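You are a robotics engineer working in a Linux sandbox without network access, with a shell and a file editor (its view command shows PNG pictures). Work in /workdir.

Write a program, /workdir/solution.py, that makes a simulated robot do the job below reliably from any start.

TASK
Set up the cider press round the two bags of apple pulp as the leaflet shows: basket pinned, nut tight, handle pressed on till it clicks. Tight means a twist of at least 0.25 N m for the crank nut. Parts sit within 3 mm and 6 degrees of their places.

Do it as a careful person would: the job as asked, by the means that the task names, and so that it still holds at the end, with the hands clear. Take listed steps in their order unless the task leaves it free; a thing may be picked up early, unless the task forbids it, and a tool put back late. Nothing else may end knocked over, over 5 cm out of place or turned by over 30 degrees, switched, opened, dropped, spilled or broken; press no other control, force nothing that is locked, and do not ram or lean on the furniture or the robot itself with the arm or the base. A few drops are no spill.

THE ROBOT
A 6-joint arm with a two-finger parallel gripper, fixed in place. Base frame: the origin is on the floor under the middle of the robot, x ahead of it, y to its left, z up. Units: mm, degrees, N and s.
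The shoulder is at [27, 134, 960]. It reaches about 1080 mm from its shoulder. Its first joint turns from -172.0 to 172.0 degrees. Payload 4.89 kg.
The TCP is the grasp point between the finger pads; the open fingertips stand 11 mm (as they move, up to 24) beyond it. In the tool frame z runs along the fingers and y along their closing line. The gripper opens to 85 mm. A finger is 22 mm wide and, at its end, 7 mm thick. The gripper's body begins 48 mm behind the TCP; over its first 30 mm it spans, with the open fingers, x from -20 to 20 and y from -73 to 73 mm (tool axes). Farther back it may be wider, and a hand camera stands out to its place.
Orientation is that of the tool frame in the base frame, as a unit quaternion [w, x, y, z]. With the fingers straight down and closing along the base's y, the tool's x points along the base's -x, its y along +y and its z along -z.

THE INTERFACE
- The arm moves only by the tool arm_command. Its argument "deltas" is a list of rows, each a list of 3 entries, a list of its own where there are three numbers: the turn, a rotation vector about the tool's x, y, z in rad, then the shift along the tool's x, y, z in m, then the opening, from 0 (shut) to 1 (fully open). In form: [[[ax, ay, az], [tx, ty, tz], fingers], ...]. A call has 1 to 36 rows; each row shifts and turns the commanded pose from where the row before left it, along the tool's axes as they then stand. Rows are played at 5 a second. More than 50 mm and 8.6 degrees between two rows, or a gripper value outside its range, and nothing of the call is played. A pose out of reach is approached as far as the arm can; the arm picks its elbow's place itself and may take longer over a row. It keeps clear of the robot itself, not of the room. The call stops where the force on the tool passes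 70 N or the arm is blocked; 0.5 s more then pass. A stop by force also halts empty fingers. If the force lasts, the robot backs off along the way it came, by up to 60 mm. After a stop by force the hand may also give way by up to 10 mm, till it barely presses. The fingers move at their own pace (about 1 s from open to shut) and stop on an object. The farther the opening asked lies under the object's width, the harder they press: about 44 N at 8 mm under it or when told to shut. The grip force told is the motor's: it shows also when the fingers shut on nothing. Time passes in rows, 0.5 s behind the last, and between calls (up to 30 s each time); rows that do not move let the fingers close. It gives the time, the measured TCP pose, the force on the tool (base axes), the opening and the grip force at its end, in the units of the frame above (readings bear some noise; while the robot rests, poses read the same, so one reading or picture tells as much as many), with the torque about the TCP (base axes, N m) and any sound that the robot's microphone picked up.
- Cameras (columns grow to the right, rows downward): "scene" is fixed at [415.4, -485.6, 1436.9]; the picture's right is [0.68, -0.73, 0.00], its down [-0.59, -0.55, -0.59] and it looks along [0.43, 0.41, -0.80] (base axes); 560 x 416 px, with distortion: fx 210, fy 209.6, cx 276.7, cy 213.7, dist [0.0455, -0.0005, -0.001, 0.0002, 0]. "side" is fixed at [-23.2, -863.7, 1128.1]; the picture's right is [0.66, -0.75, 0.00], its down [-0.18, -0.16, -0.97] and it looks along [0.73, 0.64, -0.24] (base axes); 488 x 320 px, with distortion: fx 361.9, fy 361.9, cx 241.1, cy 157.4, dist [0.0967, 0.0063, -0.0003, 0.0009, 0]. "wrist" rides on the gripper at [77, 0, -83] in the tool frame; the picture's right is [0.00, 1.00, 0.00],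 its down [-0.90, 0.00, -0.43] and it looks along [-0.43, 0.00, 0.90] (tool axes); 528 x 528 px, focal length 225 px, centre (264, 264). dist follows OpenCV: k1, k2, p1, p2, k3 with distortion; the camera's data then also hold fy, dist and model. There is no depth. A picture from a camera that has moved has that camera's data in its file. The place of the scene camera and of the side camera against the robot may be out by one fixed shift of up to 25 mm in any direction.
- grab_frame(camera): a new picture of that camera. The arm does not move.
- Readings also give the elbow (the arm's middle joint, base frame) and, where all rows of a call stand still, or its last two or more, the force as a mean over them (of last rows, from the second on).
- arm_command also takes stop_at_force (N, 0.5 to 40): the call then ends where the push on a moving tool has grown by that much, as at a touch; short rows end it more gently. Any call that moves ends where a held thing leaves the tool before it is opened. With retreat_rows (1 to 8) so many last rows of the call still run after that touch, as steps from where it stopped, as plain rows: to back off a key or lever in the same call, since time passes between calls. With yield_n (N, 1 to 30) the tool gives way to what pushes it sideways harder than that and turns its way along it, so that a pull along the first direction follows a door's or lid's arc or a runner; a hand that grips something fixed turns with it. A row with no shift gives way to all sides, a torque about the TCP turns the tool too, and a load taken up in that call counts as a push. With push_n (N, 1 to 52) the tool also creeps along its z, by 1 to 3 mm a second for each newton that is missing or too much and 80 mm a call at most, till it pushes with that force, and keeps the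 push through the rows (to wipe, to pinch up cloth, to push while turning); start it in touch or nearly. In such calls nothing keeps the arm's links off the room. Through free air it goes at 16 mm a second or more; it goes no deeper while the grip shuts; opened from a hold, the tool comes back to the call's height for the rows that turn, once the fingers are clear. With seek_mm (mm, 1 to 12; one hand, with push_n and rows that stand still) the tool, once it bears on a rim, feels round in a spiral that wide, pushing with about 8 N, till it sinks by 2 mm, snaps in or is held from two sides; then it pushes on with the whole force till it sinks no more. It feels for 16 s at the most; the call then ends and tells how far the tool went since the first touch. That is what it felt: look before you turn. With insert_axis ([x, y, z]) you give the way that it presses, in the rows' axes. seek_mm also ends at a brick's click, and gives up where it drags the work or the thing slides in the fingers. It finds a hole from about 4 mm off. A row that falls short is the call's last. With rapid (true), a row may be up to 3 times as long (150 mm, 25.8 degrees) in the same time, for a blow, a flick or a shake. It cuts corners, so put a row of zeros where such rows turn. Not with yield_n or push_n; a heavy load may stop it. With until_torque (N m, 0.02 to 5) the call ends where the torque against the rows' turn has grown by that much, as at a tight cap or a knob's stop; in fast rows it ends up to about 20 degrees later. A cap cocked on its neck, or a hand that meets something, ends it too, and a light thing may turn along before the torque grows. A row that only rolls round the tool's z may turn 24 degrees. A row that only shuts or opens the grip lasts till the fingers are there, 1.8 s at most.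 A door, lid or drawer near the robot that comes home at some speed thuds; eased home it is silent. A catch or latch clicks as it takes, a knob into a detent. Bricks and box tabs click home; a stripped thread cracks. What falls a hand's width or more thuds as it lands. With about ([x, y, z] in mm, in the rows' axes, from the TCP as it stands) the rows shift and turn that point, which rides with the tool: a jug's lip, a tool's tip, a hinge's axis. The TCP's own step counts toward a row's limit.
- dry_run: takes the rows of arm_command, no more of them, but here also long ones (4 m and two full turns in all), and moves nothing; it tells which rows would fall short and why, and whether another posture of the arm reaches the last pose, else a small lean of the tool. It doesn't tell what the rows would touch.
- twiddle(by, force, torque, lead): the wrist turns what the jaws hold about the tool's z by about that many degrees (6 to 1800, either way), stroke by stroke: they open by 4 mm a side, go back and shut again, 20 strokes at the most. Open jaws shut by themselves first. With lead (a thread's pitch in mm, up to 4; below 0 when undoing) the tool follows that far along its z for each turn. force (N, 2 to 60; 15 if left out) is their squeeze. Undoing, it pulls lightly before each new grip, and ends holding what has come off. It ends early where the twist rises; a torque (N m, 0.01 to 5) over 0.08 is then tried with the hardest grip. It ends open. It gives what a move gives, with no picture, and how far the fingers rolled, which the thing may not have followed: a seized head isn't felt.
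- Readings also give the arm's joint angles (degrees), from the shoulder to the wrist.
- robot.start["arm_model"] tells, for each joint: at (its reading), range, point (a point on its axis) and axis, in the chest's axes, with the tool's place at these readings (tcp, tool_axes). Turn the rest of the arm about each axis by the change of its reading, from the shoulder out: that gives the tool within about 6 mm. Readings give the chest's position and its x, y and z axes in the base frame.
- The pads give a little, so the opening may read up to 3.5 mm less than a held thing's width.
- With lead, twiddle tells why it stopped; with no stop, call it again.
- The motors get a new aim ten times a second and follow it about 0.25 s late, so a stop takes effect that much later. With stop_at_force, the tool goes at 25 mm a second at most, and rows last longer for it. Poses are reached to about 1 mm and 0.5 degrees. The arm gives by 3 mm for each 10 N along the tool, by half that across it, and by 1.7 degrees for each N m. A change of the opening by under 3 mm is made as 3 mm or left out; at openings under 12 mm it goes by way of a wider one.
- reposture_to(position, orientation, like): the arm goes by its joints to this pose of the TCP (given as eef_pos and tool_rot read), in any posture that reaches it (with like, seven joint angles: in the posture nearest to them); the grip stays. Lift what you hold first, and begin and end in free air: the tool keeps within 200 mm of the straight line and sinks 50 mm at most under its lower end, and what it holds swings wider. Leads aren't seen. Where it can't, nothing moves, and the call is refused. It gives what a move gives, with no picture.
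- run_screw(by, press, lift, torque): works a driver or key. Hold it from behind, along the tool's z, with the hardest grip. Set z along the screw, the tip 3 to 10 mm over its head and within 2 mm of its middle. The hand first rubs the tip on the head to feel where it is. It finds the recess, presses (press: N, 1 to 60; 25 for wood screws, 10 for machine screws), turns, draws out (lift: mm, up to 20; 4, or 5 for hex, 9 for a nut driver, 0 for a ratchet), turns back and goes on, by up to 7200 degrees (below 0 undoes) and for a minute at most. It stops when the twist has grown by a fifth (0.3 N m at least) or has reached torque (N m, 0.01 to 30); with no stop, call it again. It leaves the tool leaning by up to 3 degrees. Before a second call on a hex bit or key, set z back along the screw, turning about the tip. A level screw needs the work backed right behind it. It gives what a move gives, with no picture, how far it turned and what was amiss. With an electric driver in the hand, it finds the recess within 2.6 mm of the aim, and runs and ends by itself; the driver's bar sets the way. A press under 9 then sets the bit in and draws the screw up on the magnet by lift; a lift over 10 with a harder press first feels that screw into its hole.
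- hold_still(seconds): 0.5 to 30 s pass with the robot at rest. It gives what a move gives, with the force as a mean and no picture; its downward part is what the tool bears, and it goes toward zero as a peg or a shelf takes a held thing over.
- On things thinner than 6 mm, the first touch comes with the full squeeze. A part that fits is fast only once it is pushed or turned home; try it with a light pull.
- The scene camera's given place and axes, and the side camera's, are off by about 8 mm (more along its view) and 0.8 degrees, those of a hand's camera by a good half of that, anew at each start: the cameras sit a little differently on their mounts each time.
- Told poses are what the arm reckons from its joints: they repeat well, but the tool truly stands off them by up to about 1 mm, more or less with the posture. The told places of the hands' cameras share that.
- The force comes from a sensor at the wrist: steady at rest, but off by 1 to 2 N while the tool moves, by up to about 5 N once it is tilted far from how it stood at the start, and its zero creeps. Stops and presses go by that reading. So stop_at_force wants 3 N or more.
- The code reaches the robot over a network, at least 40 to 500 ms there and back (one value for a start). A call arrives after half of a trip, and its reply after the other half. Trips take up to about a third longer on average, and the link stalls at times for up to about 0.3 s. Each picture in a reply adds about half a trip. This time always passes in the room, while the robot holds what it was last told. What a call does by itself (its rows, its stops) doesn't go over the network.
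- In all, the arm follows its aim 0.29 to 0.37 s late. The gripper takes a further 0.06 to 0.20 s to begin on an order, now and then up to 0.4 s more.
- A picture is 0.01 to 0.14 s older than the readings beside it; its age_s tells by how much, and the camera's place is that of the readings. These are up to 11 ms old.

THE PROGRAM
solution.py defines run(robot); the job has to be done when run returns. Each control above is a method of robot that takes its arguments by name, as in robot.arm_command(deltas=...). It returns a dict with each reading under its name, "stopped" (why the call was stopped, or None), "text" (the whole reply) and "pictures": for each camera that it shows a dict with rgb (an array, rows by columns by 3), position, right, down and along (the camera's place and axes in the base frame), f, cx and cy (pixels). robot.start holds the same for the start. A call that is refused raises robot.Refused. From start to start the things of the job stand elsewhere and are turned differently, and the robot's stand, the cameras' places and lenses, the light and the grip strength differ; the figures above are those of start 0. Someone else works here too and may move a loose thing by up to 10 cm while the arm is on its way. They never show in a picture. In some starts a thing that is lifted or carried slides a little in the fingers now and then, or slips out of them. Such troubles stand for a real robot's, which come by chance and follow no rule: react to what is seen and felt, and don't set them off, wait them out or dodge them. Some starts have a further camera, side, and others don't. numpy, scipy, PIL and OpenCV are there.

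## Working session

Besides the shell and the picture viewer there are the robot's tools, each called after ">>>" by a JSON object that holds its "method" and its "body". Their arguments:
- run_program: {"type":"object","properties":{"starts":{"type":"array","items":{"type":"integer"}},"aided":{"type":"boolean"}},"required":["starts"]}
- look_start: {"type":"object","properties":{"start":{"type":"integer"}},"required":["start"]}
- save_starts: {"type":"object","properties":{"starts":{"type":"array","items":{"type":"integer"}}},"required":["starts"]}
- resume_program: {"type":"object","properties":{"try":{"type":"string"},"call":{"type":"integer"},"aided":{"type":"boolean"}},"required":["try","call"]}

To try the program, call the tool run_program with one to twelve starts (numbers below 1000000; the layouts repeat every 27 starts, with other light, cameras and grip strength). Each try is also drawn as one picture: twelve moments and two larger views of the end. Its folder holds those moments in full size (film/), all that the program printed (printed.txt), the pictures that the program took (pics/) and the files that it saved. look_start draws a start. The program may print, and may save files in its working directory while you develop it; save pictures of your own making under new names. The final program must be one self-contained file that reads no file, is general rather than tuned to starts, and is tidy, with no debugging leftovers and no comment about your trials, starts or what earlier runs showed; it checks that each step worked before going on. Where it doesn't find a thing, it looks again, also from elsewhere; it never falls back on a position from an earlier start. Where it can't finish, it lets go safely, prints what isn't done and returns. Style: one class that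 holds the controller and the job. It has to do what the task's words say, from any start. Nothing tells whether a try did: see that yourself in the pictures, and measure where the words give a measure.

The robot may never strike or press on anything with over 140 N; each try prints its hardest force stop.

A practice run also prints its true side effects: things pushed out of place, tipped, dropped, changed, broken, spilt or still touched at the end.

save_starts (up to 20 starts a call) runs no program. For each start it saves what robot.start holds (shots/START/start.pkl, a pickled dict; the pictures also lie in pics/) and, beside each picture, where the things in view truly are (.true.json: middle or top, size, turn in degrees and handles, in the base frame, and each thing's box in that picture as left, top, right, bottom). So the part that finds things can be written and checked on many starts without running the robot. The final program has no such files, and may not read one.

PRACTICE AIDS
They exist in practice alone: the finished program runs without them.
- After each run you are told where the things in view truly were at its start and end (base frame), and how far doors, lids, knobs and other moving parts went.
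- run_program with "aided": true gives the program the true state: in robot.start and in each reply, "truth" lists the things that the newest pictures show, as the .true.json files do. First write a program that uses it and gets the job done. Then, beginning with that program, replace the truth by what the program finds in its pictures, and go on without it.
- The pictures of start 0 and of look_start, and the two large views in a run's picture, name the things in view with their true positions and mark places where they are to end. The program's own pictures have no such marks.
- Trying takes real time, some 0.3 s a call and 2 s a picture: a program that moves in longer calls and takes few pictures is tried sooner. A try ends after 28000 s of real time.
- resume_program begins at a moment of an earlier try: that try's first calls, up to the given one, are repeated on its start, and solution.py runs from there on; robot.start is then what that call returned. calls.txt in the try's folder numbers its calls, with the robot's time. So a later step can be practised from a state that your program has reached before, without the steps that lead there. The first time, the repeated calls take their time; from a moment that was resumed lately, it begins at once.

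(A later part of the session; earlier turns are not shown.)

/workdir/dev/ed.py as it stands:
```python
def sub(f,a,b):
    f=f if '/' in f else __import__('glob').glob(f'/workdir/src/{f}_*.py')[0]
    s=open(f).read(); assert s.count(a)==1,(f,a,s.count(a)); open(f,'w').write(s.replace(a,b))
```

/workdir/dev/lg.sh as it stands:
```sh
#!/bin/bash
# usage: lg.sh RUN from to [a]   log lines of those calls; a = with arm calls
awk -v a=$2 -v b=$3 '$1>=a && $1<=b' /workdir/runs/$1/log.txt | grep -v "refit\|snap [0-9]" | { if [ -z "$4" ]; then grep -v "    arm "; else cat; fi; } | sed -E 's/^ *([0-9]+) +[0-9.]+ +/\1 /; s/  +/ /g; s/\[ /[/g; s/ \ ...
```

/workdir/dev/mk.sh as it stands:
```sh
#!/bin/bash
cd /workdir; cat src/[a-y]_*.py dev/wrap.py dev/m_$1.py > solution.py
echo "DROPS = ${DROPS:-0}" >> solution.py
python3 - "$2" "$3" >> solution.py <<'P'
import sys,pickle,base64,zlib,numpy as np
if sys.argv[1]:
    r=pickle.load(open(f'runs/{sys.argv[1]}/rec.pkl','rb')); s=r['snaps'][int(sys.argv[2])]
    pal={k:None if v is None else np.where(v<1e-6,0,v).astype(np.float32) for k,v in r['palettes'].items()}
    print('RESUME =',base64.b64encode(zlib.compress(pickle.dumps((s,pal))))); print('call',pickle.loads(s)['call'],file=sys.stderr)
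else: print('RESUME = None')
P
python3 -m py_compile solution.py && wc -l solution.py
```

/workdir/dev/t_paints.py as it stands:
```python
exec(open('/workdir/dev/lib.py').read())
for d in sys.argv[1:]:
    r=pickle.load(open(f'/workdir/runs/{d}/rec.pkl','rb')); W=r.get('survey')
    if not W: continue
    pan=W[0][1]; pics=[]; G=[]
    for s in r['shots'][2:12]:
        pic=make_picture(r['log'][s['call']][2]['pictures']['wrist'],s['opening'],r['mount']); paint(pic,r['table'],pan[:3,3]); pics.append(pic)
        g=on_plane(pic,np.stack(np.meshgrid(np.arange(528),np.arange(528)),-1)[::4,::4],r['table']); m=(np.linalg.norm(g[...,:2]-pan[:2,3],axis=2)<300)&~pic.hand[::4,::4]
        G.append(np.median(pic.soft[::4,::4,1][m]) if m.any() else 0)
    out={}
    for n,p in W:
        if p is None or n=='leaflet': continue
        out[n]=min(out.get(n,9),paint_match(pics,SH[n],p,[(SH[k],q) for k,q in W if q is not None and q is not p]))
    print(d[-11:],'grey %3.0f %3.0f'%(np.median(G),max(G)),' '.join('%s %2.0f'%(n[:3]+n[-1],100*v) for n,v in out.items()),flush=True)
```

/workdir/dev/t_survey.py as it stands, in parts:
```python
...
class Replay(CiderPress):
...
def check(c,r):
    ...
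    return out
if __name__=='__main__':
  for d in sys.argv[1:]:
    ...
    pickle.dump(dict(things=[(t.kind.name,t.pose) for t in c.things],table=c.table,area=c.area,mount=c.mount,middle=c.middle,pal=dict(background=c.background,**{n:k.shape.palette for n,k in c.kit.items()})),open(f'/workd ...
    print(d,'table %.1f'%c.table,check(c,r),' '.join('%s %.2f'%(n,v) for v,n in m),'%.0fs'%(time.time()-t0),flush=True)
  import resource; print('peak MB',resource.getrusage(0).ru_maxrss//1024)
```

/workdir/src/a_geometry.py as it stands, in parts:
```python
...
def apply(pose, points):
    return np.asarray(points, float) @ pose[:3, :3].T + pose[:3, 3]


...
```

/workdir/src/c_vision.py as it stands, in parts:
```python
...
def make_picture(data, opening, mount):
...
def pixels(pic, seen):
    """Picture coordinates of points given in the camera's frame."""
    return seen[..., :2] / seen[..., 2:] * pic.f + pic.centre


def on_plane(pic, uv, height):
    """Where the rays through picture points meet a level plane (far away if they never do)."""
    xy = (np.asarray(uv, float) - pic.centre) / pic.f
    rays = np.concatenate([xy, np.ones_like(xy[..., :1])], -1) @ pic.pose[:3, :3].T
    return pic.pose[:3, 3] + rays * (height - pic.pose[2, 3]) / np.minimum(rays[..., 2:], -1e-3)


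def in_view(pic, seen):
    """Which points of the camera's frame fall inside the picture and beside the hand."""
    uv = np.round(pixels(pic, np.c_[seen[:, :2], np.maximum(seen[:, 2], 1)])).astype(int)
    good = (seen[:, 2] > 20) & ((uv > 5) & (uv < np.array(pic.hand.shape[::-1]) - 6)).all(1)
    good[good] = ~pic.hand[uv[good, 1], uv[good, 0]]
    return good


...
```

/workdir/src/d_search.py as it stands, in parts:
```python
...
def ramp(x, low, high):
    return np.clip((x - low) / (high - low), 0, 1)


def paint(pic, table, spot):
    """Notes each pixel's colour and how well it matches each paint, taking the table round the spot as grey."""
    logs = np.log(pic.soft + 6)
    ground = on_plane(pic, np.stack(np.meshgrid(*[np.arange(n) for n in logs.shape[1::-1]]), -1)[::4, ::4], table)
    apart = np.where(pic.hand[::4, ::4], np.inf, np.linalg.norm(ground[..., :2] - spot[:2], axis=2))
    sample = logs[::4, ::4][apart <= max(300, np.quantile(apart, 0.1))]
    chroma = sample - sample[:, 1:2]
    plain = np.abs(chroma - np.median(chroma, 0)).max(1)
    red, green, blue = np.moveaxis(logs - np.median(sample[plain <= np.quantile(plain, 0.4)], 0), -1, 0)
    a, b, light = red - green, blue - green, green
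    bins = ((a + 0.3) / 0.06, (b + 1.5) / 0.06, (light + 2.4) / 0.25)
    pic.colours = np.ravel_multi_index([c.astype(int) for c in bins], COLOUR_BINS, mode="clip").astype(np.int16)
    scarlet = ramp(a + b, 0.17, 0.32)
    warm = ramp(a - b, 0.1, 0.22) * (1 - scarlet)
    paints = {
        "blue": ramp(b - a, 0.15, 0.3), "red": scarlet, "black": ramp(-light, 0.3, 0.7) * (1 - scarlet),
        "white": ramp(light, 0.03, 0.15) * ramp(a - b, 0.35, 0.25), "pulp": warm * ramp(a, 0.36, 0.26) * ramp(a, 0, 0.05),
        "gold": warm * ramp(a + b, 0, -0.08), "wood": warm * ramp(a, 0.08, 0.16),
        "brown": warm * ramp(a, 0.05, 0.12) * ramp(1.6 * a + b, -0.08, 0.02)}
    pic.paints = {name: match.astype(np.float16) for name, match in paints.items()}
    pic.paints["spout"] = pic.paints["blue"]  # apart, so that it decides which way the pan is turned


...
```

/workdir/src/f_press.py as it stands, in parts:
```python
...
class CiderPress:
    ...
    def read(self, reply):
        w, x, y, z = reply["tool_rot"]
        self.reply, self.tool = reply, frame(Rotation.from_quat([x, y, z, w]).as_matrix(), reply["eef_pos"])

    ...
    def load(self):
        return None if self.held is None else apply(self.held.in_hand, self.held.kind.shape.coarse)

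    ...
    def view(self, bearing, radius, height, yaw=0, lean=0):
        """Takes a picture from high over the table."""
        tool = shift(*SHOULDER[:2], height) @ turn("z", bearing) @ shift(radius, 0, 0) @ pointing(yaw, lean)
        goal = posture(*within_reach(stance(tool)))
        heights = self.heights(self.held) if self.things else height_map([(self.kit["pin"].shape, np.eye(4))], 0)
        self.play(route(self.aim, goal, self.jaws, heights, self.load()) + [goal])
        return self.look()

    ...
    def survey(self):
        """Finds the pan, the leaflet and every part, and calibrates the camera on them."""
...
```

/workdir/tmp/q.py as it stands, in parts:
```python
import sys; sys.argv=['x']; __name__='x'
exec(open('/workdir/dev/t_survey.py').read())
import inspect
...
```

```bash
cd /workdir; export OMP_NUM_THREADS=1; cat > tmp/t.py <<'EOF'
exec(open('/workdir/dev/lib.py').read())
np.set_printoptions(precision=0)
for d in sys.argv[1:]:
    r=pickle.load(open(f'/workdir/runs/{d}/rec.pkl','rb')); W=r.get('survey'); P=[p for n,p in W if n=='grid'][0]; B=[p for n,p in W if n=='bag'][0]; print(d)
    for s in r['shots'][2:16]:
        pic=make_picture(r['log'][s['call']][2]['pictures']['wrist'],s['opening'],r['mount'])
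        def col(P,R,z,a0=0,a1=6.28):
            pts=np.array([(q*np.cos(a),q*np.sin(a),z) for q in R for a in np.linspace(a0,a1,60)]); seen=apply(pic.view@P,pts); seen=seen[in_view(pic,seen)]
            if len(seen)<60: return None
            u,v=np.round(pixels(pic,seen)).astype(int).T; return np.median(pic.soft[v,u],0)
        g=on_plane(pic,np.stack(np.meshgrid(np.arange(528),np.arange(528)),-1)[::4,::4],r['table']); m=(np.linalg.norm(g[...,:2]-W[0][1][:2,3],axis=2)<300)&~pic.hand[::4,::4]
        if col(P,(25,35,45,55),8) is not None and s['call']%3!=1: print('  grey',np.median(pic.soft[::4,::4][m],0),'grid',col(P,(25,35,45,55),8),'round',col(P,(72,78,85),0),'bag',col(B,(25,35,45),51,.3,2.8),'max',np.quantile(pic.soft,.998,(0,1)))
EOF
python3 tmp/t.py 020_start89 020_start93 018_start61 019_start71 020_start80
```

```text
020_start89
  grey [209. 210. 208.] grid [244. 246. 247.] round [209. 216. 217.] bag None max [249. 249. 250.]
  grey [208. 208. 208.] grid [234. 235. 236.] round [209. 215. 216.] bag [237. 233. 196.] max [237. 238. 239.]
  grey [216. 219. 221.] grid [231. 233. 234.] round [206. 212. 213.] bag [233. 222. 175.] max [235. 235. 237.]
  grey [230. 234. 232.] grid [253. 253. 253.] round [230. 236. 238.] bag [254. 254. 217.] max [255. 255. 255.]
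  grey [187. 190. 188.] grid [231. 233. 234.] round [186. 192. 192.] bag None max [234. 235. 237.]
  grey [193. 198. 198.] grid [248. 250. 252.] round [208. 214. 215.] bag None max [252. 253. 255.]
  grey [196. 196. 195.] grid [238. 239. 241.] round [206. 212. 213.] bag None max [242. 242. 244.]
  grey [184. 183. 182.] grid [243. 245. 246.] round [170. 175. 181.] bag None max [247. 248. 250.]
020_start93
  grey [210. 210. 204.] grid [237. 242. 241.] round [201. 203. 197.] bag None max [240. 244. 244.]
  grey [214. 215. 208.] grid [244. 249. 248.] round [206. 209. 203.] bag None max [246. 250. 249.]
  grey [229. 234. 229.] grid [243. 249. 249.] round [208. 210. 205.] bag [234. 208. 149.] max [244. 250. 251.]
  grey [197. 196. 190.] grid [232. 236. 232.] round [177. 180. 175.] bag [217. 189. 134.] max [233. 238. 235.]
  grey [225. 227. 221.] grid [252. 253. 252.] round [213. 215. 210.] bag None max [254. 255. 255.]
  grey [204. 203. 196.] grid [249. 251. 250.] round [209. 213. 208.] bag None max [252. 253. 252.]
  grey [212. 214. 207.] grid [254. 254. 254.] round [216. 220. 214.] bag None max [255. 255. 255.]
  grey [178. 175. 170.] grid [245. 251. 250.] round [181. 186. 181.] bag None max [247. 252. 253.]
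  grey [175. 176. 169.] grid [231. 235. 234.] round [180. 184. 179.] bag None max [233. 238. 237.]
  grey [200. 203. 194.] grid [251. 254. 253.] round [203. 207. 202.] bag None max [252. 255. 254.]
018_start61
  grey [224. 220. 204.] grid [254. 254. 250.] round [225. 224. 209.] bag [253. 245. 180.] max [255. 255. 253.]
  grey [222. 218. 202.] grid [253. 253. 249.] round [221. 219. 204.] bag None max [255. 255. 252.]
  grey [245. 241. 226.] grid [254. 254. 253.] round [239. 238. 222.] bag None max [255. 255. 254.]
  grey [209. 206. 191.] grid [247. 247. 240.] round [203. 202. 187.] bag None max [253. 251. 242.]
  grey [238. 230. 214.] grid [254. 254. 252.] round [244. 243. 227.] bag None max [255. 255. 255.]
  grey [225. 216. 200.] grid [251. 251. 248.] round [228. 227. 214.] bag [254. 237. 166.] max [255. 255. 250.]
  grey [219. 213. 197.] grid [255. 255. 255.] round [228. 226. 210.] bag None max [255. 255. 255.]
  grey [171. 166. 154.] grid [253. 248. 224.] round [174. 172. 160.] bag [254. 246. 199.] max [255. 255. 234.]
  grey [206. 199. 184.] grid [253. 253. 251.] round [208. 218. 222.] bag None max [255. 255. 255.]
  grey [227. 223. 206.] grid [255. 254. 253.] round [248. 246. 229.] bag None max [255. 255. 255.]
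019_start71
  grey [220. 206. 190.] grid [250. 243. 237.] round [217. 208. 193.] bag None max [252. 245. 239.]
  grey [219. 202. 187.] grid [247. 241. 234.] round [216. 207. 192.] bag [249. 229. 172.] max [252. 244. 237.]
  grey [240. 228. 212.] grid [254. 253. 249.] round [226. 217. 201.] bag [254. 229. 163.] max [255. 255. 252.]
  grey [244. 231. 214.] grid [254. 254. 251.] round [236. 226. 210.] bag [254. 244. 186.] max [255. 255. 255.]
  grey [246. 232. 215.] grid [254. 254. 251.] round [238. 228. 212.] bag None max [255. 255. 255.]
  grey [220. 208. 192.] grid [255. 252. 248.] round [226. 217. 201.] bag None max [255. 255. 253.]
  grey [244. 229. 213.] grid [255. 255. 254.] round [252. 242. 224.] bag None max [255. 255. 255.]
  grey [210. 197. 182.] grid [250. 249. 244.] round [230. 222. 207.] bag None max [255. 255. 246.]
020_start80
  grey [153. 151. 143.] grid [229. 227. 213.] round [157. 158. 151.] bag [208. 178. 127.] max [232. 229. 216.]
  grey [151. 150. 143.] grid [228. 225. 212.] round [156. 156. 149.] bag None max [230. 227. 214.]
  grey [158. 155. 147.] grid [236. 234. 220.] round [160. 163. 156.] bag None max [238. 236. 223.]
  grey [147. 143. 135.] grid [227. 224. 210.] round [153. 155. 148.] bag [207. 179. 129.] max [230. 227. 214.]
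  grey [152. 149. 142.] grid [237. 235. 221.] round [163. 165. 158.] bag [210. 180. 127.] max [240. 238. 226.]
  grey [153. 153. 146.] grid [227. 224. 209.] round [154. 156. 149.] bag [206. 176. 126.] max [230. 227. 214.]
  grey [145. 143. 135.] grid [224. 221. 204.] round [149. 151. 145.] bag [190. 161. 111.] max [229. 226. 212.]
  grey [125. 125. 116.] grid [203. 200. 188.] round [148. 149. 144.] bag [178. 151. 105.] max [220. 216. 202.]
```

```bash
cd /workdir; export OMP_NUM_THREADS=1; python3 - <<'EOF'
exec(open('dev/ed.py').read())
sub('d','''    a, b, light = red - green, blue - green, green
''','''    a, b, light = red - green + 0.08 * ramp(pic.soft[..., 0], 247, 253), blue - green, green  # red is clipped first
    bright = min(0.15, np.quantile(light, 0.999) - 0.03)
''')
sub('d','''"white": ramp(light, 0.03, 0.15) * ramp''','''"white": ramp(light, min(0.03, bright - 0.04), bright) * ramp''')
EOF
R=$(cd runs; ls -d 018* 019* 020*); A=$(echo $R | cut -d' ' -f1-12); B=$(echo $R | cut -d' ' -f13-); python3 dev/t_paints.py $A > tmp/a.txt 2>&1 & python3 dev/t_paints.py $B > tmp/b.txt 2>&1; wait; cat tmp/a.txt tmp/b.txt | sort -k3 -n | tail -12
```

```text
019_start63 grey 168 183 pann 79 redf 69 blaf 80 grid 73 bagg 88 boad 85 plae 82 nutt 87 blok 59 stad 83 hane 70 pinn 58
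018_start43 grey 175 187 pann 81 redf 59 blaf 84 grid 71 bagg 91 boad 88 plae 73 nutt 91 blok 69 stad 85 hane 78 pinn 82
018_start46 grey 175 205 pann 81 redf 70 blaf 79 grid 76 bagg 88 boad 88 plae 69 nutt 90 blok 80 stad 82 hane 74 pinn 77
020_start78 grey 176 198 pann 81 redf 70 blaf 84 grid 83 bagg 91 boad 84 plae 84 nutt 87 blok 66 stad 81 hane 66 pinn 71
018_start48 grey 196 233 pann 77 redf 71 blaf 74 grid 63 bagg 86 boad 87 plae 82 nutt 86 blok 58 stad 81 hane 72 pinn 64
020_start94 grey 197 210 pann 79 redf 78 blaf 80 grid 75 bagg 87 boad 88 plae 88 nutt 90 blok 69 stad 81 hane 73 pinn 80
018_start57 grey 200 216 pann 78 redf 72 blaf 74 grid 79 bagg 87 boad 87 plae 60 nutt 90 blok 75 stad 79 hane 73 pinn 59
018_start54 grey 204 233 pann 80 redf 77 blaf 80 grid 71 bagg 84 boad 88 plae 87 nutt 89 blok 81 stad 83 hane 73 pinn 77
019_start71 grey 204 232 pann 76 redf 69 blaf 71 grid 68 bagg 69 boad 85 plae 75 nutt 91 blok 66 stad 81 hane 71 pinn 63
020_start89 grey 209 234 pann 79 redf 64 blaf 78 grid 63 bagg 78 boad 81 plae 84 nutt 84 blok 78 stad 78 hane 61 pinn 57
020_start93 grey 214 234 pann 78 redf 68 blaf 78 grid 66 bagg 80 boad 83 plae 83 nutt 89 blok 65 stad 84 hane 68 pinn 73
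018_start61 grey 219 241 pann 74 redf 74 blaf 79 grid 67 bagg 84 boad 87 plae 85 nutt 90 blok 68 stad 84 hane 77 pinn 80
```

```bash
cd /workdir; export OMP_NUM_THREADS=1; cat > dev/t_stress.py <<'EOF'
import sys; args=sys.argv[1:]
exec(open('/workdir/dev/t_survey.py').read().replace("__name__=='__main__'","0"))
for a in args:
    d,gain,cr,cb,blur,noise=a.split(','); gain,cr,cb,blur,noise=map(float,(gain,cr,cb,blur,noise))
    r=pickle.load(open(f'/workdir/runs/{d}/rec.pkl','rb')); r['log']=r['log'][:70]; rng=np.random.default_rng(0)
    for s in r['shots'][:22]:
        if s['call']<70:
            p=r['log'][s['call']][2]['pictures']['wrist']; im=p['rgb'].astype(np.float32)*gain*np.float32([cr,1,cb])
            if blur: im=cv2.GaussianBlur(im,(0,0),blur)
            p['rgb']=np.clip(im+rng.normal(size=im.shape)*noise,0,255).astype(np.uint8)
    c=Replay(r); t0=time.time()
    try: c.survey()
    except Exception as e: print(a,'FAILED',repr(e)); continue
    m=sorted((t.merit,t.kind.name) for t in c.things if hasattr(t,'merit'))[:3]
    print(a,'table %.1f'%c.table,check(c,r),' '.join('%s %.2f'%(n,v) for v,n in m),'%.0fs'%(time.time()-t0),flush=True)
EOF
python3 dev/t_stress.py 020_start89,1,1,1,0,0 020_start89,1.1,1,1,0,0 018_start61,1.08,1,1,0,0 019_start71,1.08,1.04,0.96,0,0 018_start59,0.7,1,1,0,3 019_start72,0.8,1,1,0.6,3 020_start91,1,1,1,0.7,3 > tmp/a.txt 2>&1 & python3 dev/t_stress.py 020_start93,1.1,1,1,0,0 020_start93,1.05,0.94,1.08,0,2 018_start54,1.1,1,1,0,0 018_start42,1,1.08,0.9,0.6,2 018_start57,1,0.92,1.1,0.6,2 019_start63,0.8,1,1,0.7,4 018_start48,1,1,1,0.7,4 > tmp/b.txt 2>&1; wait; cat tmp/a.txt tmp/b.txt
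```

```text
020_start89,1,1,1,0,0 table 734.9 [] red half 0.90 black half 1.05 grid 1.09 54s
020_start89,1.1,1,1,0,0 table 734.9 ['MISSING pin'] red half 0.71 plate 0.81 bag 0.82 65s
018_start61,1.08,1,1,0,0 table 734.9 [] grid 1.22 red half 1.26 black half 1.32 46s
019_start71,1.08,1.04,0.96,0,0 table 734.9 [] black half 1.09 red half 1.12 pin 1.15 60s
018_start59,0.7,1,1,0,3 table 735.5 [] red half 0.83 black half 0.99 pin 1.10 71s
019_start72,0.8,1,1,0.6,3 table 734.3 [] red half 0.77 black half 1.06 bag 1.10 41s
020_start91,1,1,1,0.7,3 table 734.3 [] red half 0.82 black half 0.92 pin 0.95 42s
020_start93,1.1,1,1,0,0 table 734.6 [] red half 0.97 black half 1.17 pin 1.20 58s
020_start93,1.05,0.94,1.08,0,2 table 734.6 [] red half 0.92 pin 1.15 black half 1.17 55s
018_start54,1.1,1,1,0,0 table 735.3 [] red half 1.00 bag 1.16 pin 1.28 54s
018_start42,1,1.08,0.9,0.6,2 table 734.6 [] black half 0.82 red half 0.84 pin 0.88 58s
018_start57,1,0.92,1.1,0.6,2 table 734.4 [] red half 0.95 black half 1.00 pin 1.04 49s
019_start63,0.8,1,1,0.7,4 table 734.7 [] red half 0.91 black half 0.98 pin 1.15 63s
018_start48,1,1,1,0.7,4 table 734.4 [] red half 0.88 black half 0.93 pin 1.04 39s
```

```bash
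cd /workdir; DROPS=0.17 dev/mk.sh job; tail -2 solution.py
```

```text
2009 solution.py
DROPS = 0.17
RESUME = None
```

>>> {"method": "run_program", "body": {"starts": [82,68,76,81,83,84,85], "aided": true}}

```text
start 82: the program ran to its end; ended at 249 s after 103 calls; force stops 0; side effects: none; picture: runs/021_start82/film.png
truly, at the start (base frame, mm): press pan middle [605.0, 460.0, 820.0], turned -44.0 degrees; drain grid middle [821.0, 376.0, 746.0], turned 58.0 degrees; apple pulp bag middle [441.0, 548.0, 761.0], turned 30.0 degrees; apple pulp bag middle [792.0, 94.0, 761.0], turned -169.0 degrees; black basket half middle [516.0, 731.0, 770.0], turned 125.0 degrees; red basket half middle [223.0, 577.0, 770.0], turned 88.0 degrees; basket pin middle [325.0, 497.0, 743.0], turned 116.0 degrees; basket pin middle [387.0, 358.0, 743.0], turned 96.0 degrees; pressing board middle [614.0, 215.0, 750.0], turned -50.0 degrees; pressing board middle [682.0, 291.0, 750.0], turned 131.0 degrees; press block middle [724.0, 170.0, 747.0], turned -29.0 degrees; press block middle [521.0, 291.0, 747.0], turned -96.0 degrees; thrust plate middle [374.0, 842.0, 745.0], turned -17.0 degrees; crank nut middle [920.0, 457.0, 750.0], turned 146.0 degrees; crank handle middle [570.0, 156.0, 746.0], turned -156.0 degrees
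truly, at the end (base frame, mm): press pan middle [605.0, 460.0, 820.0], turned -44.0 degrees; drain grid middle [615.0, 469.0, 782.0], turned 118.0 degrees; apple pulp bag middle [633.0, 490.0, 805.0], turned -44.0 degrees; apple pulp bag middle [739.0, 238.0, 770.0], turned -175.0 degrees; black basket half middle [516.0, 731.0, 770.0], turned 125.0 degrees; red basket half middle [223.0, 577.0, 770.0], turned 88.0 degrees; basket pin middle [325.0, 497.0, 743.0], turned 116.0 degrees; basket pin middle [387.0, 358.0, 743.0], turned 96.0 degrees; pressing board middle [614.0, 215.0, 750.0], turned -50.0 degrees; pressing board middle [681.0, 292.0, 750.0], turned 131.0 degrees; press block middle [713.0, 167.0, 747.0], turned -24.0 degrees; press block middle [521.0, 291.0, 747.0], turned -96.0 degrees; thrust plate middle [374.0, 842.0, 745.0], turned -17.0 degrees; crank nut middle [920.0, 457.0, 750.0], turned 146.0 degrees; crank handle middle [570.0, 156.0, 746.0], turned -156.0 degrees
table 734.9 []
Stopped: the bag can't be taken where it lies.
Not in place: front bag, black basket half, red basket half, left pin, right pin, back board, front board, left block, right block, thrust plate, crank nut, crank handle.
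real 327 cpu 63 calls 104 pics 39

start 68: the program ran to its end; ended at 1097 s after 557 calls; force stops 0; side effects: none; picture: runs/021_start68/film.png
truly, at the start (base frame, mm): press pan middle [775.0, -239.0, 820.0], turned 76.0 degrees; drain grid middle [827.0, -501.0, 746.0], turned 80.0 degrees; apple pulp bag middle [656.0, -28.0, 761.0], turned -69.0 degrees; apple pulp bag middle [590.0, -671.0, 761.0], turned -10.0 degrees; black basket half middle [940.0, 76.0, 770.0], turned -104.0 degrees; red basket half middle [561.0, -227.0, 770.0], turned -75.0 degrees; basket pin middle [780.0, 10.0, 743.0], turned -67.0 degrees; basket pin middle [582.0, 216.0, 743.0], turned 165.0 degrees; pressing board middle [590.0, -472.0, 750.0], turned -84.0 degrees; pressing board middle [700.0, -535.0, 750.0], turned 107.0 degrees; press block middle [527.0, -481.0, 747.0], turned 3.0 degrees; press block middle [853.0, -647.0, 747.0], turned 92.0 degrees; thrust plate middle [662.0, 235.0, 745.0], turned -170.0 degrees; crank nut middle [724.0, -687.0, 750.0], turned 101.0 degrees; crank handle middle [805.0, -66.0, 746.0], turned 0.0 degrees
truly, at the end (base frame, mm): press pan middle [775.0, -239.0, 820.0], turned 76.0 degrees; drain grid middle [762.0, -235.0, 782.0], turned 111.0 degrees; apple pulp bag middle [735.0, -229.0, 805.0], turned 76.0 degrees; apple pulp bag middle [792.0, -243.0, 805.0], turned -103.0 degrees; black basket half middle [733.0, -228.0, 806.0], turned 76.0 degrees; red basket half middle [793.0, -243.0, 806.0], turned -104.0 degrees; basket pin middle [743.0, -316.0, 823.0], turned 167.0 degrees; basket pin middle [783.0, -156.0, 823.0], turned -95.0 degrees; pressing board middle [792.0, -242.0, 846.0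], turned -103.0 degrees; pressing board middle [733.0, -229.0, 846.0], turned 76.0 degrees; press block middle [756.0, -263.0, 857.0], turned 77.0 degrees; press block middle [767.0, -209.0, 857.0], turned 76.0 degrees; thrust plate middle [762.0, -236.0, 879.0], turned 149.0 degrees; crank nut middle [757.0, -239.0, 904.0], turned -155.0 degrees; crank handle middle [720.0, -256.0, 927.0], turned -97.0 degrees
table 734.4 []
The press is set up: basket pinned, nut tight, handle clicked on.
real 1413 cpu 158 calls 558 pics 153

start 76: the program ran to its end; ended at 957 s after 517 calls; force stops 0; side effects: none; picture: runs/021_start76/film.png
truly, at the start (base frame, mm): press pan middle [687.0, -200.0, 820.0], turned -90.0 degrees; drain grid middle [798.0, -406.0, 746.0], turned -95.0 degrees; apple pulp bag middle [685.0, -19.0, 761.0], turned -90.0 degrees; apple pulp bag middle [534.0, -582.0, 761.0], turned 68.0 degrees; black basket half middle [811.0, 44.0, 770.0], turned -100.0 degrees; red basket half middle [556.0, 16.0, 770.0], turned 89.0 degrees; basket pin middle [751.0, 182.0, 743.0], turned -154.0 degrees; basket pin middle [508.0, 248.0, 743.0], turned -119.0 degrees; pressing board middle [527.0, -381.0, 750.0], turned -48.0 degrees; pressing board middle [651.0, -372.0, 750.0], turned 104.0 degrees; press block middle [697.0, -599.0, 747.0], turned -75.0 degrees; press block middle [634.0, -496.0, 747.0], turned 27.0 degrees; thrust plate middle [615.0, 223.0, 745.0], turned -94.0 degrees; crank nut middle [800.0, -592.0, 750.0], turned 100.0 degrees; crank handle middle [855.0, -140.0, 746.0], turned -45.0 degrees
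truly, at the end (base frame, mm): press pan middle [687.0, -200.0, 820.0], turned -90.0 degrees; drain grid middle [701.0, -200.0, 782.0], turned -19.0 degrees; apple pulp bag middle [728.0, -199.0, 805.0], turned -91.0 degrees; apple pulp bag middle [670.0, -199.0, 805.0], turned 92.0 degrees; black basket half middle [730.0, -199.0, 806.0], turned -90.0 degrees; red basket half middle [669.0, -200.0, 806.0], turned 90.0 degrees; basket pin middle [699.0, -117.0, 823.0], turned -14.0 degrees; basket pin middle [700.0, -282.0, 823.0], turned 97.0 degrees; pressing board middle [729.0, -200.0, 846.0], turned -90.0 degrees; pressing board middle [669.0, -200.0, 846.0], turned 90.0 degrees; press block middle [699.0, -228.0, 857.0], turned -90.0 degrees; press block middle [699.0, -172.0, 857.0], turned 90.0 degrees; thrust plate middle [701.0, -201.0, 879.0], turned -136.0 degrees; crank nut middle [695.0, -204.0, 904.0], turned -141.0 degrees; crank handle middle [663.0, -230.0, 927.0], turned -81.0 degrees
table 735.4 []
The press is set up: basket pinned, nut tight, handle clicked on.
real 1309 cpu 161 calls 518 pics 131

start 81: the program ran to its end; ended at 562 s after 270 calls; force stops 0; side effects: cider half front on the floor; picture: runs/021_start81/film.png
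truly, at the start (base frame, mm): press pan middle [787.0, -200.0, 820.0], turned -90.0 degrees; drain grid middle [859.0, -389.0, 746.0], turned -81.0 degrees; apple pulp bag middle [789.0, -32.0, 761.0], turned -83.0 degrees; apple pulp bag middle [630.0, -417.0, 761.0], turned 109.0 degrees; black basket half middle [941.0, 35.0, 770.0], turned -86.0 degrees; red basket half middle [663.0, 24.0, 770.0], turned 113.0 degrees; basket pin middle [699.0, 224.0, 743.0], turned 65.0 degrees; basket pin middle [638.0, -122.0, 743.0], turned 89.0 degrees; pressing board middle [612.0, -233.0, 750.0], turned 107.0 degrees; pressing board middle [733.0, -386.0, 750.0], turned 73.0 degrees; press block middle [844.0, -682.0, 747.0], turned 65.0 degrees; press block middle [709.0, -611.0, 747.0], turned -10.0 degrees; thrust plate middle [887.0, 264.0, 745.0], turned 100.0 degrees; crank nut middle [762.0, -508.0, 750.0], turned -180.0 degrees; crank handle middle [965.0, -284.0, 746.0], turned 57.0 degrees
truly, at the end (base frame, mm): press pan middle [787.0, -200.0, 820.0], turned -90.0 degrees; drain grid middle [801.0, -200.0, 782.0], turned -81.0 degrees; apple pulp bag middle [828.0, -200.0, 805.0], turned -90.0 degrees; apple pulp bag middle [771.0, -200.0, 805.0], turned 91.0 degrees; black basket half middle [831.0, -199.0, 806.0], turned -90.0 degrees; red basket half middle [228.0, -174.0, 39.0], turned -136.0 degrees; basket pin middle [699.0, 224.0, 743.0], turned 65.0 degrees; basket pin middle [638.0, -175.0, 743.0], turned -124.0 degrees; pressing board middle [612.0, -233.0, 750.0], turned 108.0 degrees; pressing board middle [733.0, -386.0, 750.0], turned 73.0 degrees; press block middle [844.0, -682.0, 747.0], turned 65.0 degrees; press block middle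 [709.0, -611.0, 747.0], turned -10.0 degrees; thrust plate middle [887.0, 264.0, 745.0], turned 100.0 degrees; crank nut middle [762.0, -508.0, 750.0], turned -180.0 degrees; crank handle middle [965.0, -284.0, 746.0], turned 57.0 degrees
table 734.8 []
Stopped: the red basket half isn't to be found.
Not in place: red basket half, left pin, right pin, back board, front board, left block, right block, thrust plate, crank nut, crank handle.
real 621 cpu 108 calls 271 pics 105

start 83: the program ran to its end; ended at 1050 s after 467 calls; force stops 0; side effects: none; picture: runs/021_start83/film.png
truly, at the start (base frame, mm): press pan middle [451.0, -521.0, 820.0], turned -135.0 degrees; drain grid middle [425.0, -745.0, 746.0], turned 40.0 degrees; apple pulp bag middle [589.0, -365.0, 761.0], turned -147.0 degrees; apple pulp bag middle [29.0, -722.0, 761.0], turned -12.0 degrees; black basket half middle [656.0, -432.0, 770.0], turned -135.0 degrees; red basket half middle [492.0, -264.0, 770.0], turned 63.0 degrees; basket pin middle [752.0, -458.0, 743.0], turned 35.0 degrees; basket pin middle [634.0, -281.0, 743.0], turned 60.0 degrees; pressing board middle [187.0, -561.0, 750.0], turned -112.0 degrees; pressing board middle [266.0, -641.0, 750.0], turned 31.0 degrees; press block middle [133.0, -652.0, 747.0], turned -139.0 degrees; press block middle [174.0, -771.0, 747.0], turned 49.0 degrees; thrust plate middle [825.0, -354.0, 745.0], turned 34.0 degrees; crank nut middle [313.0, -867.0, 750.0], turned -125.0 degrees; crank handle middle [268.0, -753.0, 746.0], turned 81.0 degrees
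truly, at the end (base frame, mm): press pan middle [451.0, -521.0, 820.0], turned -135.0 degrees; drain grid middle [460.0, -529.0, 782.0], turned 115.0 degrees; apple pulp bag middle [481.0, -551.0, 805.0], turned -135.0 degrees; apple pulp bag middle [438.0, -509.0, 805.0], turned 46.0 degrees; black basket half middle [483.0, -551.0, 806.0], turned -135.0 degrees; red basket half middle [438.0, -508.0, 806.0], turned 45.0 degrees; basket pin middle [403.0, -588.0, 823.0], turned 135.0 degrees; basket pin middle [518.0, -472.0, 823.0], turned -38.0 degrees; pressing board middle [481.0, -551.0, 846.0], turned -135.0 degrees; pressing board middle [439.0, -509.0, 846.0], turned 45.0 degrees; press block middle [479.0, -510.0, 857.0], turned -134.0 degrees; press block middle [441.0, -549.0, 857.0], turned 44.0 degrees; thrust plate middle [460.0, -529.0, 879.0], turned 2.0 degrees; crank nut middle [466.0, -529.0, 904.0], turned 10.0 degrees; crank handle middle [506.0, -522.0, 927.0], turned 115.0 degrees
table 734.9 []
The press is set up: basket pinned, nut tight, handle clicked on.
real 1332 cpu 135 calls 468 pics 126

start 84: the program ran to its end; ended at 1042 s after 448 calls; force stops 0; side effects: none; picture: runs/021_start84/film.png
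truly, at the start (base frame, mm): press pan middle [749.0, -182.0, 820.0], turned -96.0 degrees; drain grid middle [849.0, -376.0, 746.0], turned -173.0 degrees; apple pulp bag middle [689.0, 1.0, 761.0], turned -90.0 degrees; apple pulp bag middle [742.0, -680.0, 761.0], turned 106.0 degrees; black basket half middle [852.0, 207.0, 770.0], turned 102.0 degrees; red basket half middle [528.0, -63.0, 770.0], turned 116.0 degrees; basket pin middle [817.0, 30.0, 743.0], turned 17.0 degrees; basket pin middle [691.0, 138.0, 743.0], turned 149.0 degrees; pressing board middle [520.0, -350.0, 750.0], turned 78.0 degrees; pressing board middle [692.0, -342.0, 750.0], turned 178.0 degrees; press block middle [601.0, -477.0, 747.0], turned 126.0 degrees; press block middle [896.0, -558.0, 747.0], turned 168.0 degrees; thrust plate middle [567.0, 270.0, 745.0], turned -163.0 degrees; crank nut middle [762.0, -489.0, 750.0], turned 178.0 degrees; crank handle middle [552.0, -253.0, 746.0], turned 27.0 degrees
truly, at the end (base frame, mm): press pan middle [749.0, -182.0, 820.0], turned -96.0 degrees; drain grid middle [762.0, -183.0, 782.0], turned -104.0 degrees; apple pulp bag middle [790.0, -187.0, 805.0], turned -97.0 degrees; apple pulp bag middle [731.0, -180.0, 805.0], turned 83.0 degrees; black basket half middle [792.0, -186.0, 806.0], turned -96.0 degrees; red basket half middle [730.0, -180.0, 806.0], turned 84.0 degrees; basket pin middle [753.0, -264.0, 823.0], turned 165.0 degrees; basket pin middle [769.0, -101.0, 823.0], turned -6.0 degrees; pressing board middle [731.0, -179.0, 846.0], turned 84.0 degrees; pressing board middle [790.0, -186.0, 846.0], turned -96.0 degrees; press block middle [764.0, -155.0, 857.0], turned 84.0 degrees; press block middle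 [757.0, -211.0, 857.0], turned -97.0 degrees; thrust plate middle [761.0, -183.0, 879.0], turned 161.0 degrees; crank nut middle [760.0, -190.0, 904.0], turned -104.0 degrees; crank handle middle [750.0, -229.0, 927.0], turned -97.0 degrees
table 734.7 []
The press is set up: basket pinned, nut tight, handle clicked on.
real 1315 cpu 124 calls 449 pics 114

start 85: the program ran to its end; ended at 1404 s after 639 calls; force stops 0; side effects: none; picture: runs/021_start85/film.png
truly, at the start (base frame, mm): press pan middle [513.0, 582.0, 820.0], turned -46.0 degrees; drain grid middle [693.0, 517.0, 746.0], turned -48.0 degrees; apple pulp bag middle [375.0, 704.0, 761.0], turned -44.0 degrees; apple pulp bag middle [806.0, 260.0, 761.0], turned -28.0 degrees; black basket half middle [430.0, 796.0, 770.0], turned -41.0 degrees; red basket half middle [288.0, 648.0, 770.0], turned 133.0 degrees; basket pin middle [301.0, 843.0, 743.0], turned 154.0 degrees; basket pin middle [256.0, 794.0, 743.0], turned -32.0 degrees; pressing board middle [658.0, 248.0, 750.0], turned -35.0 degrees; pressing board middle [617.0, 408.0, 750.0], turned 126.0 degrees; press block middle [413.0, 441.0, 747.0], turned -83.0 degrees; press block middle [541.0, 351.0, 747.0], turned -147.0 degrees; thrust plate middle [156.0, 854.0, 745.0], turned -35.0 degrees; crank nut middle [891.0, 547.0, 750.0], turned 77.0 degrees; crank handle middle [640.0, 675.0, 746.0], turned -139.0 degrees
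truly, at the end (base frame, mm): press pan middle [513.0, 582.0, 820.0], turned -46.0 degrees; drain grid middle [523.0, 592.0, 782.0], turned -15.0 degrees; apple pulp bag middle [501.0, 570.0, 805.0], turned 136.0 degrees; apple pulp bag middle [543.0, 610.0, 805.0], turned -46.0 degrees; black basket half middle [545.0, 612.0, 806.0], turned -46.0 degrees; red basket half middle [500.0, 569.0, 806.0], turned 134.0 degrees; basket pin middle [580.0, 531.0, 823.0], turned -144.0 degrees; basket pin middle [466.0, 649.0, 823.0], turned 45.0 degrees; pressing board middle [543.0, 611.0, 846.0], turned -46.0 degrees; pressing board middle [500.0, 569.0, 846.0], turned 134.0 degrees; press block middle [503.0, 611.0, 857.0], turned -45.0 degrees; press block middle [541.0, 570.0, 857.0], turned -46.0 degrees; thrust plate middle [523.0, 591.0, 879.0], turned -68.0 degrees; crank nut middle [519.0, 597.0, 904.0], turned 116.0 degrees; crank handle middle [502.0, 633.0, 927.0], turned 70.0 degrees
table 734.7 []
The press is set up: basket pinned, nut tight, handle clicked on.
real 1750 cpu 154 calls 640 pics 172
```

```bash
cd /workdir; export OMP_NUM_THREADS=1; grep -c INJECTED runs/021*/log.txt; python3 dev/rep.py 021 2>&1 | cut -c1-420; dev/lg.sh 021_start82 76 110; echo; dev/lg.sh 021_start81 130 175 a | head -60
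```

```text
runs/021_start68/log.txt:2
runs/021_start76/log.txt:1
runs/021_start81/log.txt:1
runs/021_start82/log.txt:0
runs/021_start83/log.txt:1
runs/021_start84/log.txt:0
runs/021_start85/log.txt:2
021_start68 n=12 nut 169.0 hdl 192.0 snap=1 takes=21 retry=-2 |  | 34:relocate ['grid'] 121:INJECTED 124:SLIPPED black 126:relocate ['black half'] 206:SLIPPED pin 208:relocate ['pin'] 222:INJECTED 225:SLIPPED pin 227:relocate ['pin'] 276:SLIPPED board 278:relocate ['board'] 509:relocate ['handle'] | slides 416 | The press is set up: basket pinned, nut tight, handle clicked on.
021_start76 n=12 nut 169.0 hdl 192.0 snap=1 takes=18 retry=-1 |  | 167:INJECTED 170:SLIPPED pin 172:relocate ['pin'] 299:relocate ['block'] | slides 142 257 259 | The press is set up: basket pinned, nut tight, handle clicked on.
021_start81 n=4 nut 15.0 hdl 11.0 snap=0 takes=7 retry=-1 |  | 39:MISSED 42:relocate ['grid'] 154:INJECTED 157:SLIPPED red 159:relocate ['red half'] 208:not found 218:relocate ['red half'] 266:not found | slides  | board, left block, right block, thrust plate, crank nut, crank handle.
021_start82 n=2 nut 15.0 hdl 11.0 snap=0 takes=3 retry=-1 |  | 84:SLIPPED bag 86:relocate ['bag'] 100:draw in bag | slides  | board, left block, right block, thrust plate, crank nut, crank handle.
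021_start83 n=12 nut 169.0 hdl 192.0 snap=1 takes=16 retry=0 |  | 53:relocate ['bag'] 244:INJECTED 247:SLIPPED board 249:relocate ['board'] | slides  | The press is set up: basket pinned, nut tight, handle clicked on.
021_start84 n=12 nut 169.0 hdl 192.0 snap=1 takes=15 retry=2 | block0[ 0.  -2.1  0. ]-1/0 |  | slides  | The press is set up: basket pinned, nut tight, handle clicked on.
021_start85 n=12 nut 169.0 hdl 192.0 snap=1 takes=21 retry=7 |  | 62:INJECTED 65:SLIPPED grid 68:relocate ['grid'] 474:SLIPPED handle 477:relocate ['handle'] 512:put back 534:INJECTED 599:relocate ['handle'] | slides 512 555 | The press is set up: basket pinned, nut tight, handle clicked on.
79 at grasp 0.58 151 [-0.3 0. -0.] 0.0 tool off [1.2 0.6 -1.1] #29
80 width 54.8 54.9
83 in hand 0.46 (0.58; 0) 119 [0. -0.2 0.2] [0. 0.3 -0.2] #30
83 landing [0. 14. 0.] 0
84 SLIPPED bag [192.5 -47.5 45.3]
86 relocate ['bag']
100 cand bag 4.60 [740. 238. 770.] [0. 0.9 0.4] q 0.77 p 0.95 #37
100 cand bag 4.54 [740. 238. 770.] [0. 0.9 0.4] q 0.77 p 0.95
100 cand bag 4.53 [740. 238. 770.] [0. 0.9 0.4] q 0.77 p 0.95
100 cand bag 4.51 [740. 238. 770.] [0. 0.9 0.4] q 0.77 p 0.95
100 cand bag 4.50 [740. 238. 770.] [0. 0.9 0.4] q 0.77 p 0.95
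100 cand bag 4.50 [740. 238. 770.] [0. 0.9 0.4] q 0.77 p 0.95
100 cand bag 4.50 [740. 238. 770.] [0. 0.9 0.4] q 0.77 p 0.95
100 cand bag 4.48 [740. 238. 770.] [0. 0.9 0.4] q 0.77 p 0.95
100 cand bag 4.48 [740. 238. 770.] [0. 0.9 0.4] q 0.77 p 0.95
100 cand bag 4.47 [740. 238. 770.] [0. 0.9 0.4] q 0.77 p 0.95
100 cand bag 4.45 [740. 238. 770.] [0. 0.9 0.4] q 0.77 p 0.95
100 cand bag 4.44 [740. 238. 770.] [0. 0.9 0.4] q 0.77 p 0.95
100 cand bag 4.43 [740. 238. 770.] [0. 0.9 0.4] q 0.77 p 0.95
100 cand bag 4.43 [740. 238. 770.] [0. 0.9 0.4] q 0.77 p 0.95
100 cand bag 4.43 [740. 238. 770.] [0. 0.9 0.4] q 0.77 p 0.95
100 cand bag 4.42 [740. 238. 770.] [0. 0.9 0.4] q 0.77 p 0.95
100 found [(1, array([250.4, -80.2, 35.2]), array([0. , 0.9, 0.4]))]
100 draw in bag None

130 arm 3 954.8 80.7 837.8 F -0.4 -0.2 -2.4 T -0.01 o 9.1 44.0 q7 45.1 
131 in hand 0.61 (0.73; 0) 503 [-0.2 0.3 -0.1] [-0.1 0.1 -0.2] #43
131 landing [0. 0. 0.] 0
132 arm 14 846.2 -155.8 931.3 F -0.4 0.0 -1.7 T 0.02 o 9.1 44.2 q7 31.3 
133 in hand 0.58 (0.61; 0) 490 [-0.2 0.3 -0.1] [-0.1 0.1 -0.1] #44
133 pan 0.64 527 [-0.1 0.4 0.] 0.27
134 arm 2 846.1 -155.7 931.2 F -0.2 -0.1 -2.1 T 0.01 o 9.1 43.9 q7 31.3 
135 arm 13 {'stop_at_force': 6} 846.9 -155.9 873.2 F -0.5 -0.2 -1.4 T 0.02 o 9.1 43.6 q7 31.3 
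136 in hand 0.48 (0.58; 0) 299 [-0.2 0.4 -0.] [0. 0.4 -0.1] #45
136 pan 0.61 410 [-0.2 -0.1 -0.] 0.16
137 arm 2 846.5 -155.6 872.5 F -0.1 -0.3 -1.9 T 0.02 o 9.1 44.2 q7 30.7 
138 arm 6 {'stop_at_force': 5} 847.0 -155.2 858.8 F 0.3 -0.9 1.5 T 0.03 o 9.1 43.9 q7 30.7 
138 lowered [0 0] [0.6 -0.4 0.3]
139 pan 0.59 386 [-0.1 -0. 0.] 0.03 #46
139 centre 0.46 278 [-0.1 0.7] [0. 0.7] 0.0 -0.1
139 centred 0 [0. 0.7 0.] -0.1
140 arm 1 846.9 -155.0 857.5 F 0.1 -0.4 -0.3 T 0.01 o 14.4 0.2 q7 30.8 
141 arm 5 846.2 -155.2 877.4 F 0.2 -0.4 -1.0 T -0.01 o 14.4 0.1 q7 30.7 
142 arm 3 846.4 -155.8 902.6 F -0.2 0.1 -0.8 T -0.01 o 14.4 0.0 q7 30.7 
143 arm 1 846.5 -155.8 902.6 F -0.1 0.0 -0.6 T -0.02 o 85.1 0.1 q7 30.7 
144 pan 0.65 441 [0.4 0.2 -0.] -0.11 #47
144 misfit black basket half 0.55 0.48 448 [-0.3 0.3 -0.2] 0.1491276226102654
144 ===== red basket half cost 0.9 lean 0 w 7.8 [-21.6 60.5 86.2] False
145 arm 9 643.8 -6.9 876.1 F -0.6 -0.1 0.2 T 0.0 o 85.1 0.0 q7 33.6 
146 confirm red half 0.73 0.48 693 0.4 #48
146 confirm stand 0.71 0.60 123 0.2
146 confirm stand 0.69 0.64 144 0.1
146 confirm pin 0.73 0.62 29 0.4
146 confirm pin 0.74 0.64 85 2.5
147 arm 1 643.8 -6.9 876.2 F -0.7 -0.1 0.2 T 0.0 o 22.0 0.1 q7 33.6 
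148 arm 3 644.0 -7.2 850.9 F -0.1 0.1 0.0 T 0.01 o 22.0 0.2 q7 33.6 
149 arm 8 {'stop_at_force': 6} 644.2 -7.1 820.8 F -0.5 0.2 0.1 T 0.01 o 22.0 0.0 q7 33.6 
150 at grasp 0.73 549 [-0.1 0.2 -0.] 0.0 tool off [-0.5 0.3 0.] #49
151 arm 1 644.2 -7.1 820.9 F -1.1 0.3 0.0 T 0.02 o 9.7 43.7 q7 33.6 
151 width 7.8 9.7
152 arm 3 644.0 -7.1 835.8 F -0.7 -0.4 -1.7 T -0.01 o 9.7 43.7 q7 33.6 
153 in hand 0.65 (0.73; 0) 449 [-0.3 -0.4 -0.3] [0.2 -0.2 0.4] #50
153 landing [0. 0. 0.] 0
154 arm 8 712.0 -132.9 957.4 F -0.5 -0.2 -1.4 T -0.02 o 9.7 43.9 q7 37.9 
154 INJECTED DROP
155 arm 1 712.1 -132.7 956.9 F -0.6 -0.2 0.3 T -0.01 o 17.7 0.1 q7 38.0 
156 arm 2 712.1 -132.7 956.9 F -0.4 -0.1 0.2 T -0.01 o 17.7 0.0 q7 38.0 heard: thud
157 arm 1 711.7 -132.7 956.9 F -0.4 -0.1 0.0 T -0.01 o 0.0 35.7 q7 38.0 
157 SLIPPED red half [-97.5 -32. 136.1]
158 arm 1 711.7 -132.7 956.9 F -0.6 -0.3 0.0 T -0.01 o 18.1 0.0 q7 38.0 
159 arm 3 712.1 -132.9 997.2 F -0.3 0.1 0.1 T -0.02 o 18.1 0.0 q7 38.0 
159 relocate ['red half']
160 arm 8 663.0 -164.6 1024.2 F -0.3 -0.2 -0.2 T 0.0 o 85.1 0.1 q7 -12.4 
162 arm 6 754.9 -15.5 1024.6 F -0.5 -0.4 0.0 T -0.01 o 85.1 0.1 q7 -11.1  #51
164 arm 16 784.8 -185.7 1032.1 F -0.2 0.4 0.2 T -0.01 o 85.1 0.1 q7 -125.3  #52
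166 arm 10 646.0 -231.7 973.6 F -0.2 0.1 -0.8 T 0.0 o 85.1 0.1 q7 -88.6  #53
168 arm 12 725.5 -96.6 1042.9 F -1.0 -0.5 0.7 T -0.05 o 85.1 0.1 q7 -10.2  #54
170 arm 11 687.4 55.4 974.4 F -0.1 -0.4 -0.1 T 0.02 o 85.1 0.0 q7 61.2  #55
172 arm 10 807.2 -28.7 1032.4 F -0.6 -0.3 -0.3 T 0.0 o 85.1 0.0 q7 104.1  #56
173 arm 2 807.3 -26.3 1032.2 F 0.0 -0.5 -0.3 T -0.01 o 85.1 0.2 q7 104.3 
175 arm 5 833.9 -150.3 1017.8 F -0.6 -0.2 0.0 T 0.0 o 85.1 0.1 q7 102.7  #57
```

```bash
cd /workdir; cat dev/show.py; cat dev/t_why.py
```

```text
# usage: show.py RUN pic[:kind] ...   overlays of the believed poses on the pictures
exec(open('/workdir/dev/lib.py').read())
def load(run):
    r=pickle.load(open(f'/workdir/runs/{run}/rec.pkl','rb')); return r
def pic_of(r,k):
    s=r['shots'][k]; return make_picture(r['log'][s['call']][2]['pictures']['wrist'],s['opening'],s['mount'])
if __name__=='__main__':
    r=load(sys.argv[1]); ims=[]; size=int(os.environ.get('S',420))
    for a in sys.argv[2:]:
        k,_,kind=a.partition(':'); s=r['shots'][int(k)]; pic=pic_of(r,int(k))
        st=[(n,p) for n,p in (s.get('after') or s['things'] or r['things']) if p is not None and n!='leaflet']
        c=None
        if kind:
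            tool=pic.told@inv(CAMERA); c=min((i for i,(n,p) in enumerate(st) if n.startswith(kind)),key=lambda i:distance(st[i][1],tool))
        im=overlay(pic,[(SH[n],p) for n,p in st],c,size); cv2.putText(im,a,(4,16),0,.55,(0,0,255),2); ims.append(im)
    sheet(ims,min(len(ims),int(os.environ.get('C',3))))
__name__='x'; exec(open('/workdir/dev/t_plan.py').read())
def why(c,tool,opening,heights,load=None):
    if not np.isfinite(strain(tool)):
        return 'lean' if tool[2,2]>-.4 else 'roll' if abs(roll_of(tool))>ROLL else 'stretch'
    fingers, housing = (apply(tool, points) for points in hand_points(round(opening)))
    if intrusion(heights, TIGHT, fingers) > -0.3: return 'fingers'
    if intrusion(heights, NEAR, housing) > -4: return 'housing'
    if intrusion(heights, WIDE, arm_points(tool))>-3: return 'arm'
    if not np.isfinite(effort(tool,opening,heights,load)): return 'hover'
    return 'ok'
from collections import Counter
def explain(c,step,t):
    H=c.heights(t); opts=grasps(t.kind,t.pose,c.table,True)
    print(step.label,'at',t.pose[:3,3],'rel pan',(inv(c.pan.pose)@t.pose)[:3,3],'r %.0f'%np.linalg.norm(t.pose[:2,3]-SHOULDER[:2]),len(opts))
    by={}
    for g in opts:
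        a=why(c,t.pose@g.tool,g.opening,H); b=c.best_landing(t,inv(g.tool),g.width,step)[0]
        by.setdefault(lean(t.pose@g.tool),Counter())[a+('+' if np.isfinite(b) else '-')]+=1
    for k in sorted(by): print('  ',k,dict(by[k]))
    print('spots',np.array(c.free_spots(t)).round())
if len(sys.argv)>1:
  for a in sys.argv[1:]:
    s,k=a.split(':'); c=world(s); k=int(k)
    for step in c.steps[:k]:
        ts=[t for t in c.things if t.kind.name==step.kind and t.step is None]
        advance(c,step,min(ts,key=lambda t:np.linalg.norm(t.pose[:2,3]-SHOULDER[:2])))
    step=c.steps[k]; explain(c,step,[t for t in c.things if t.kind.name==step.kind and t.step is None][0])
```

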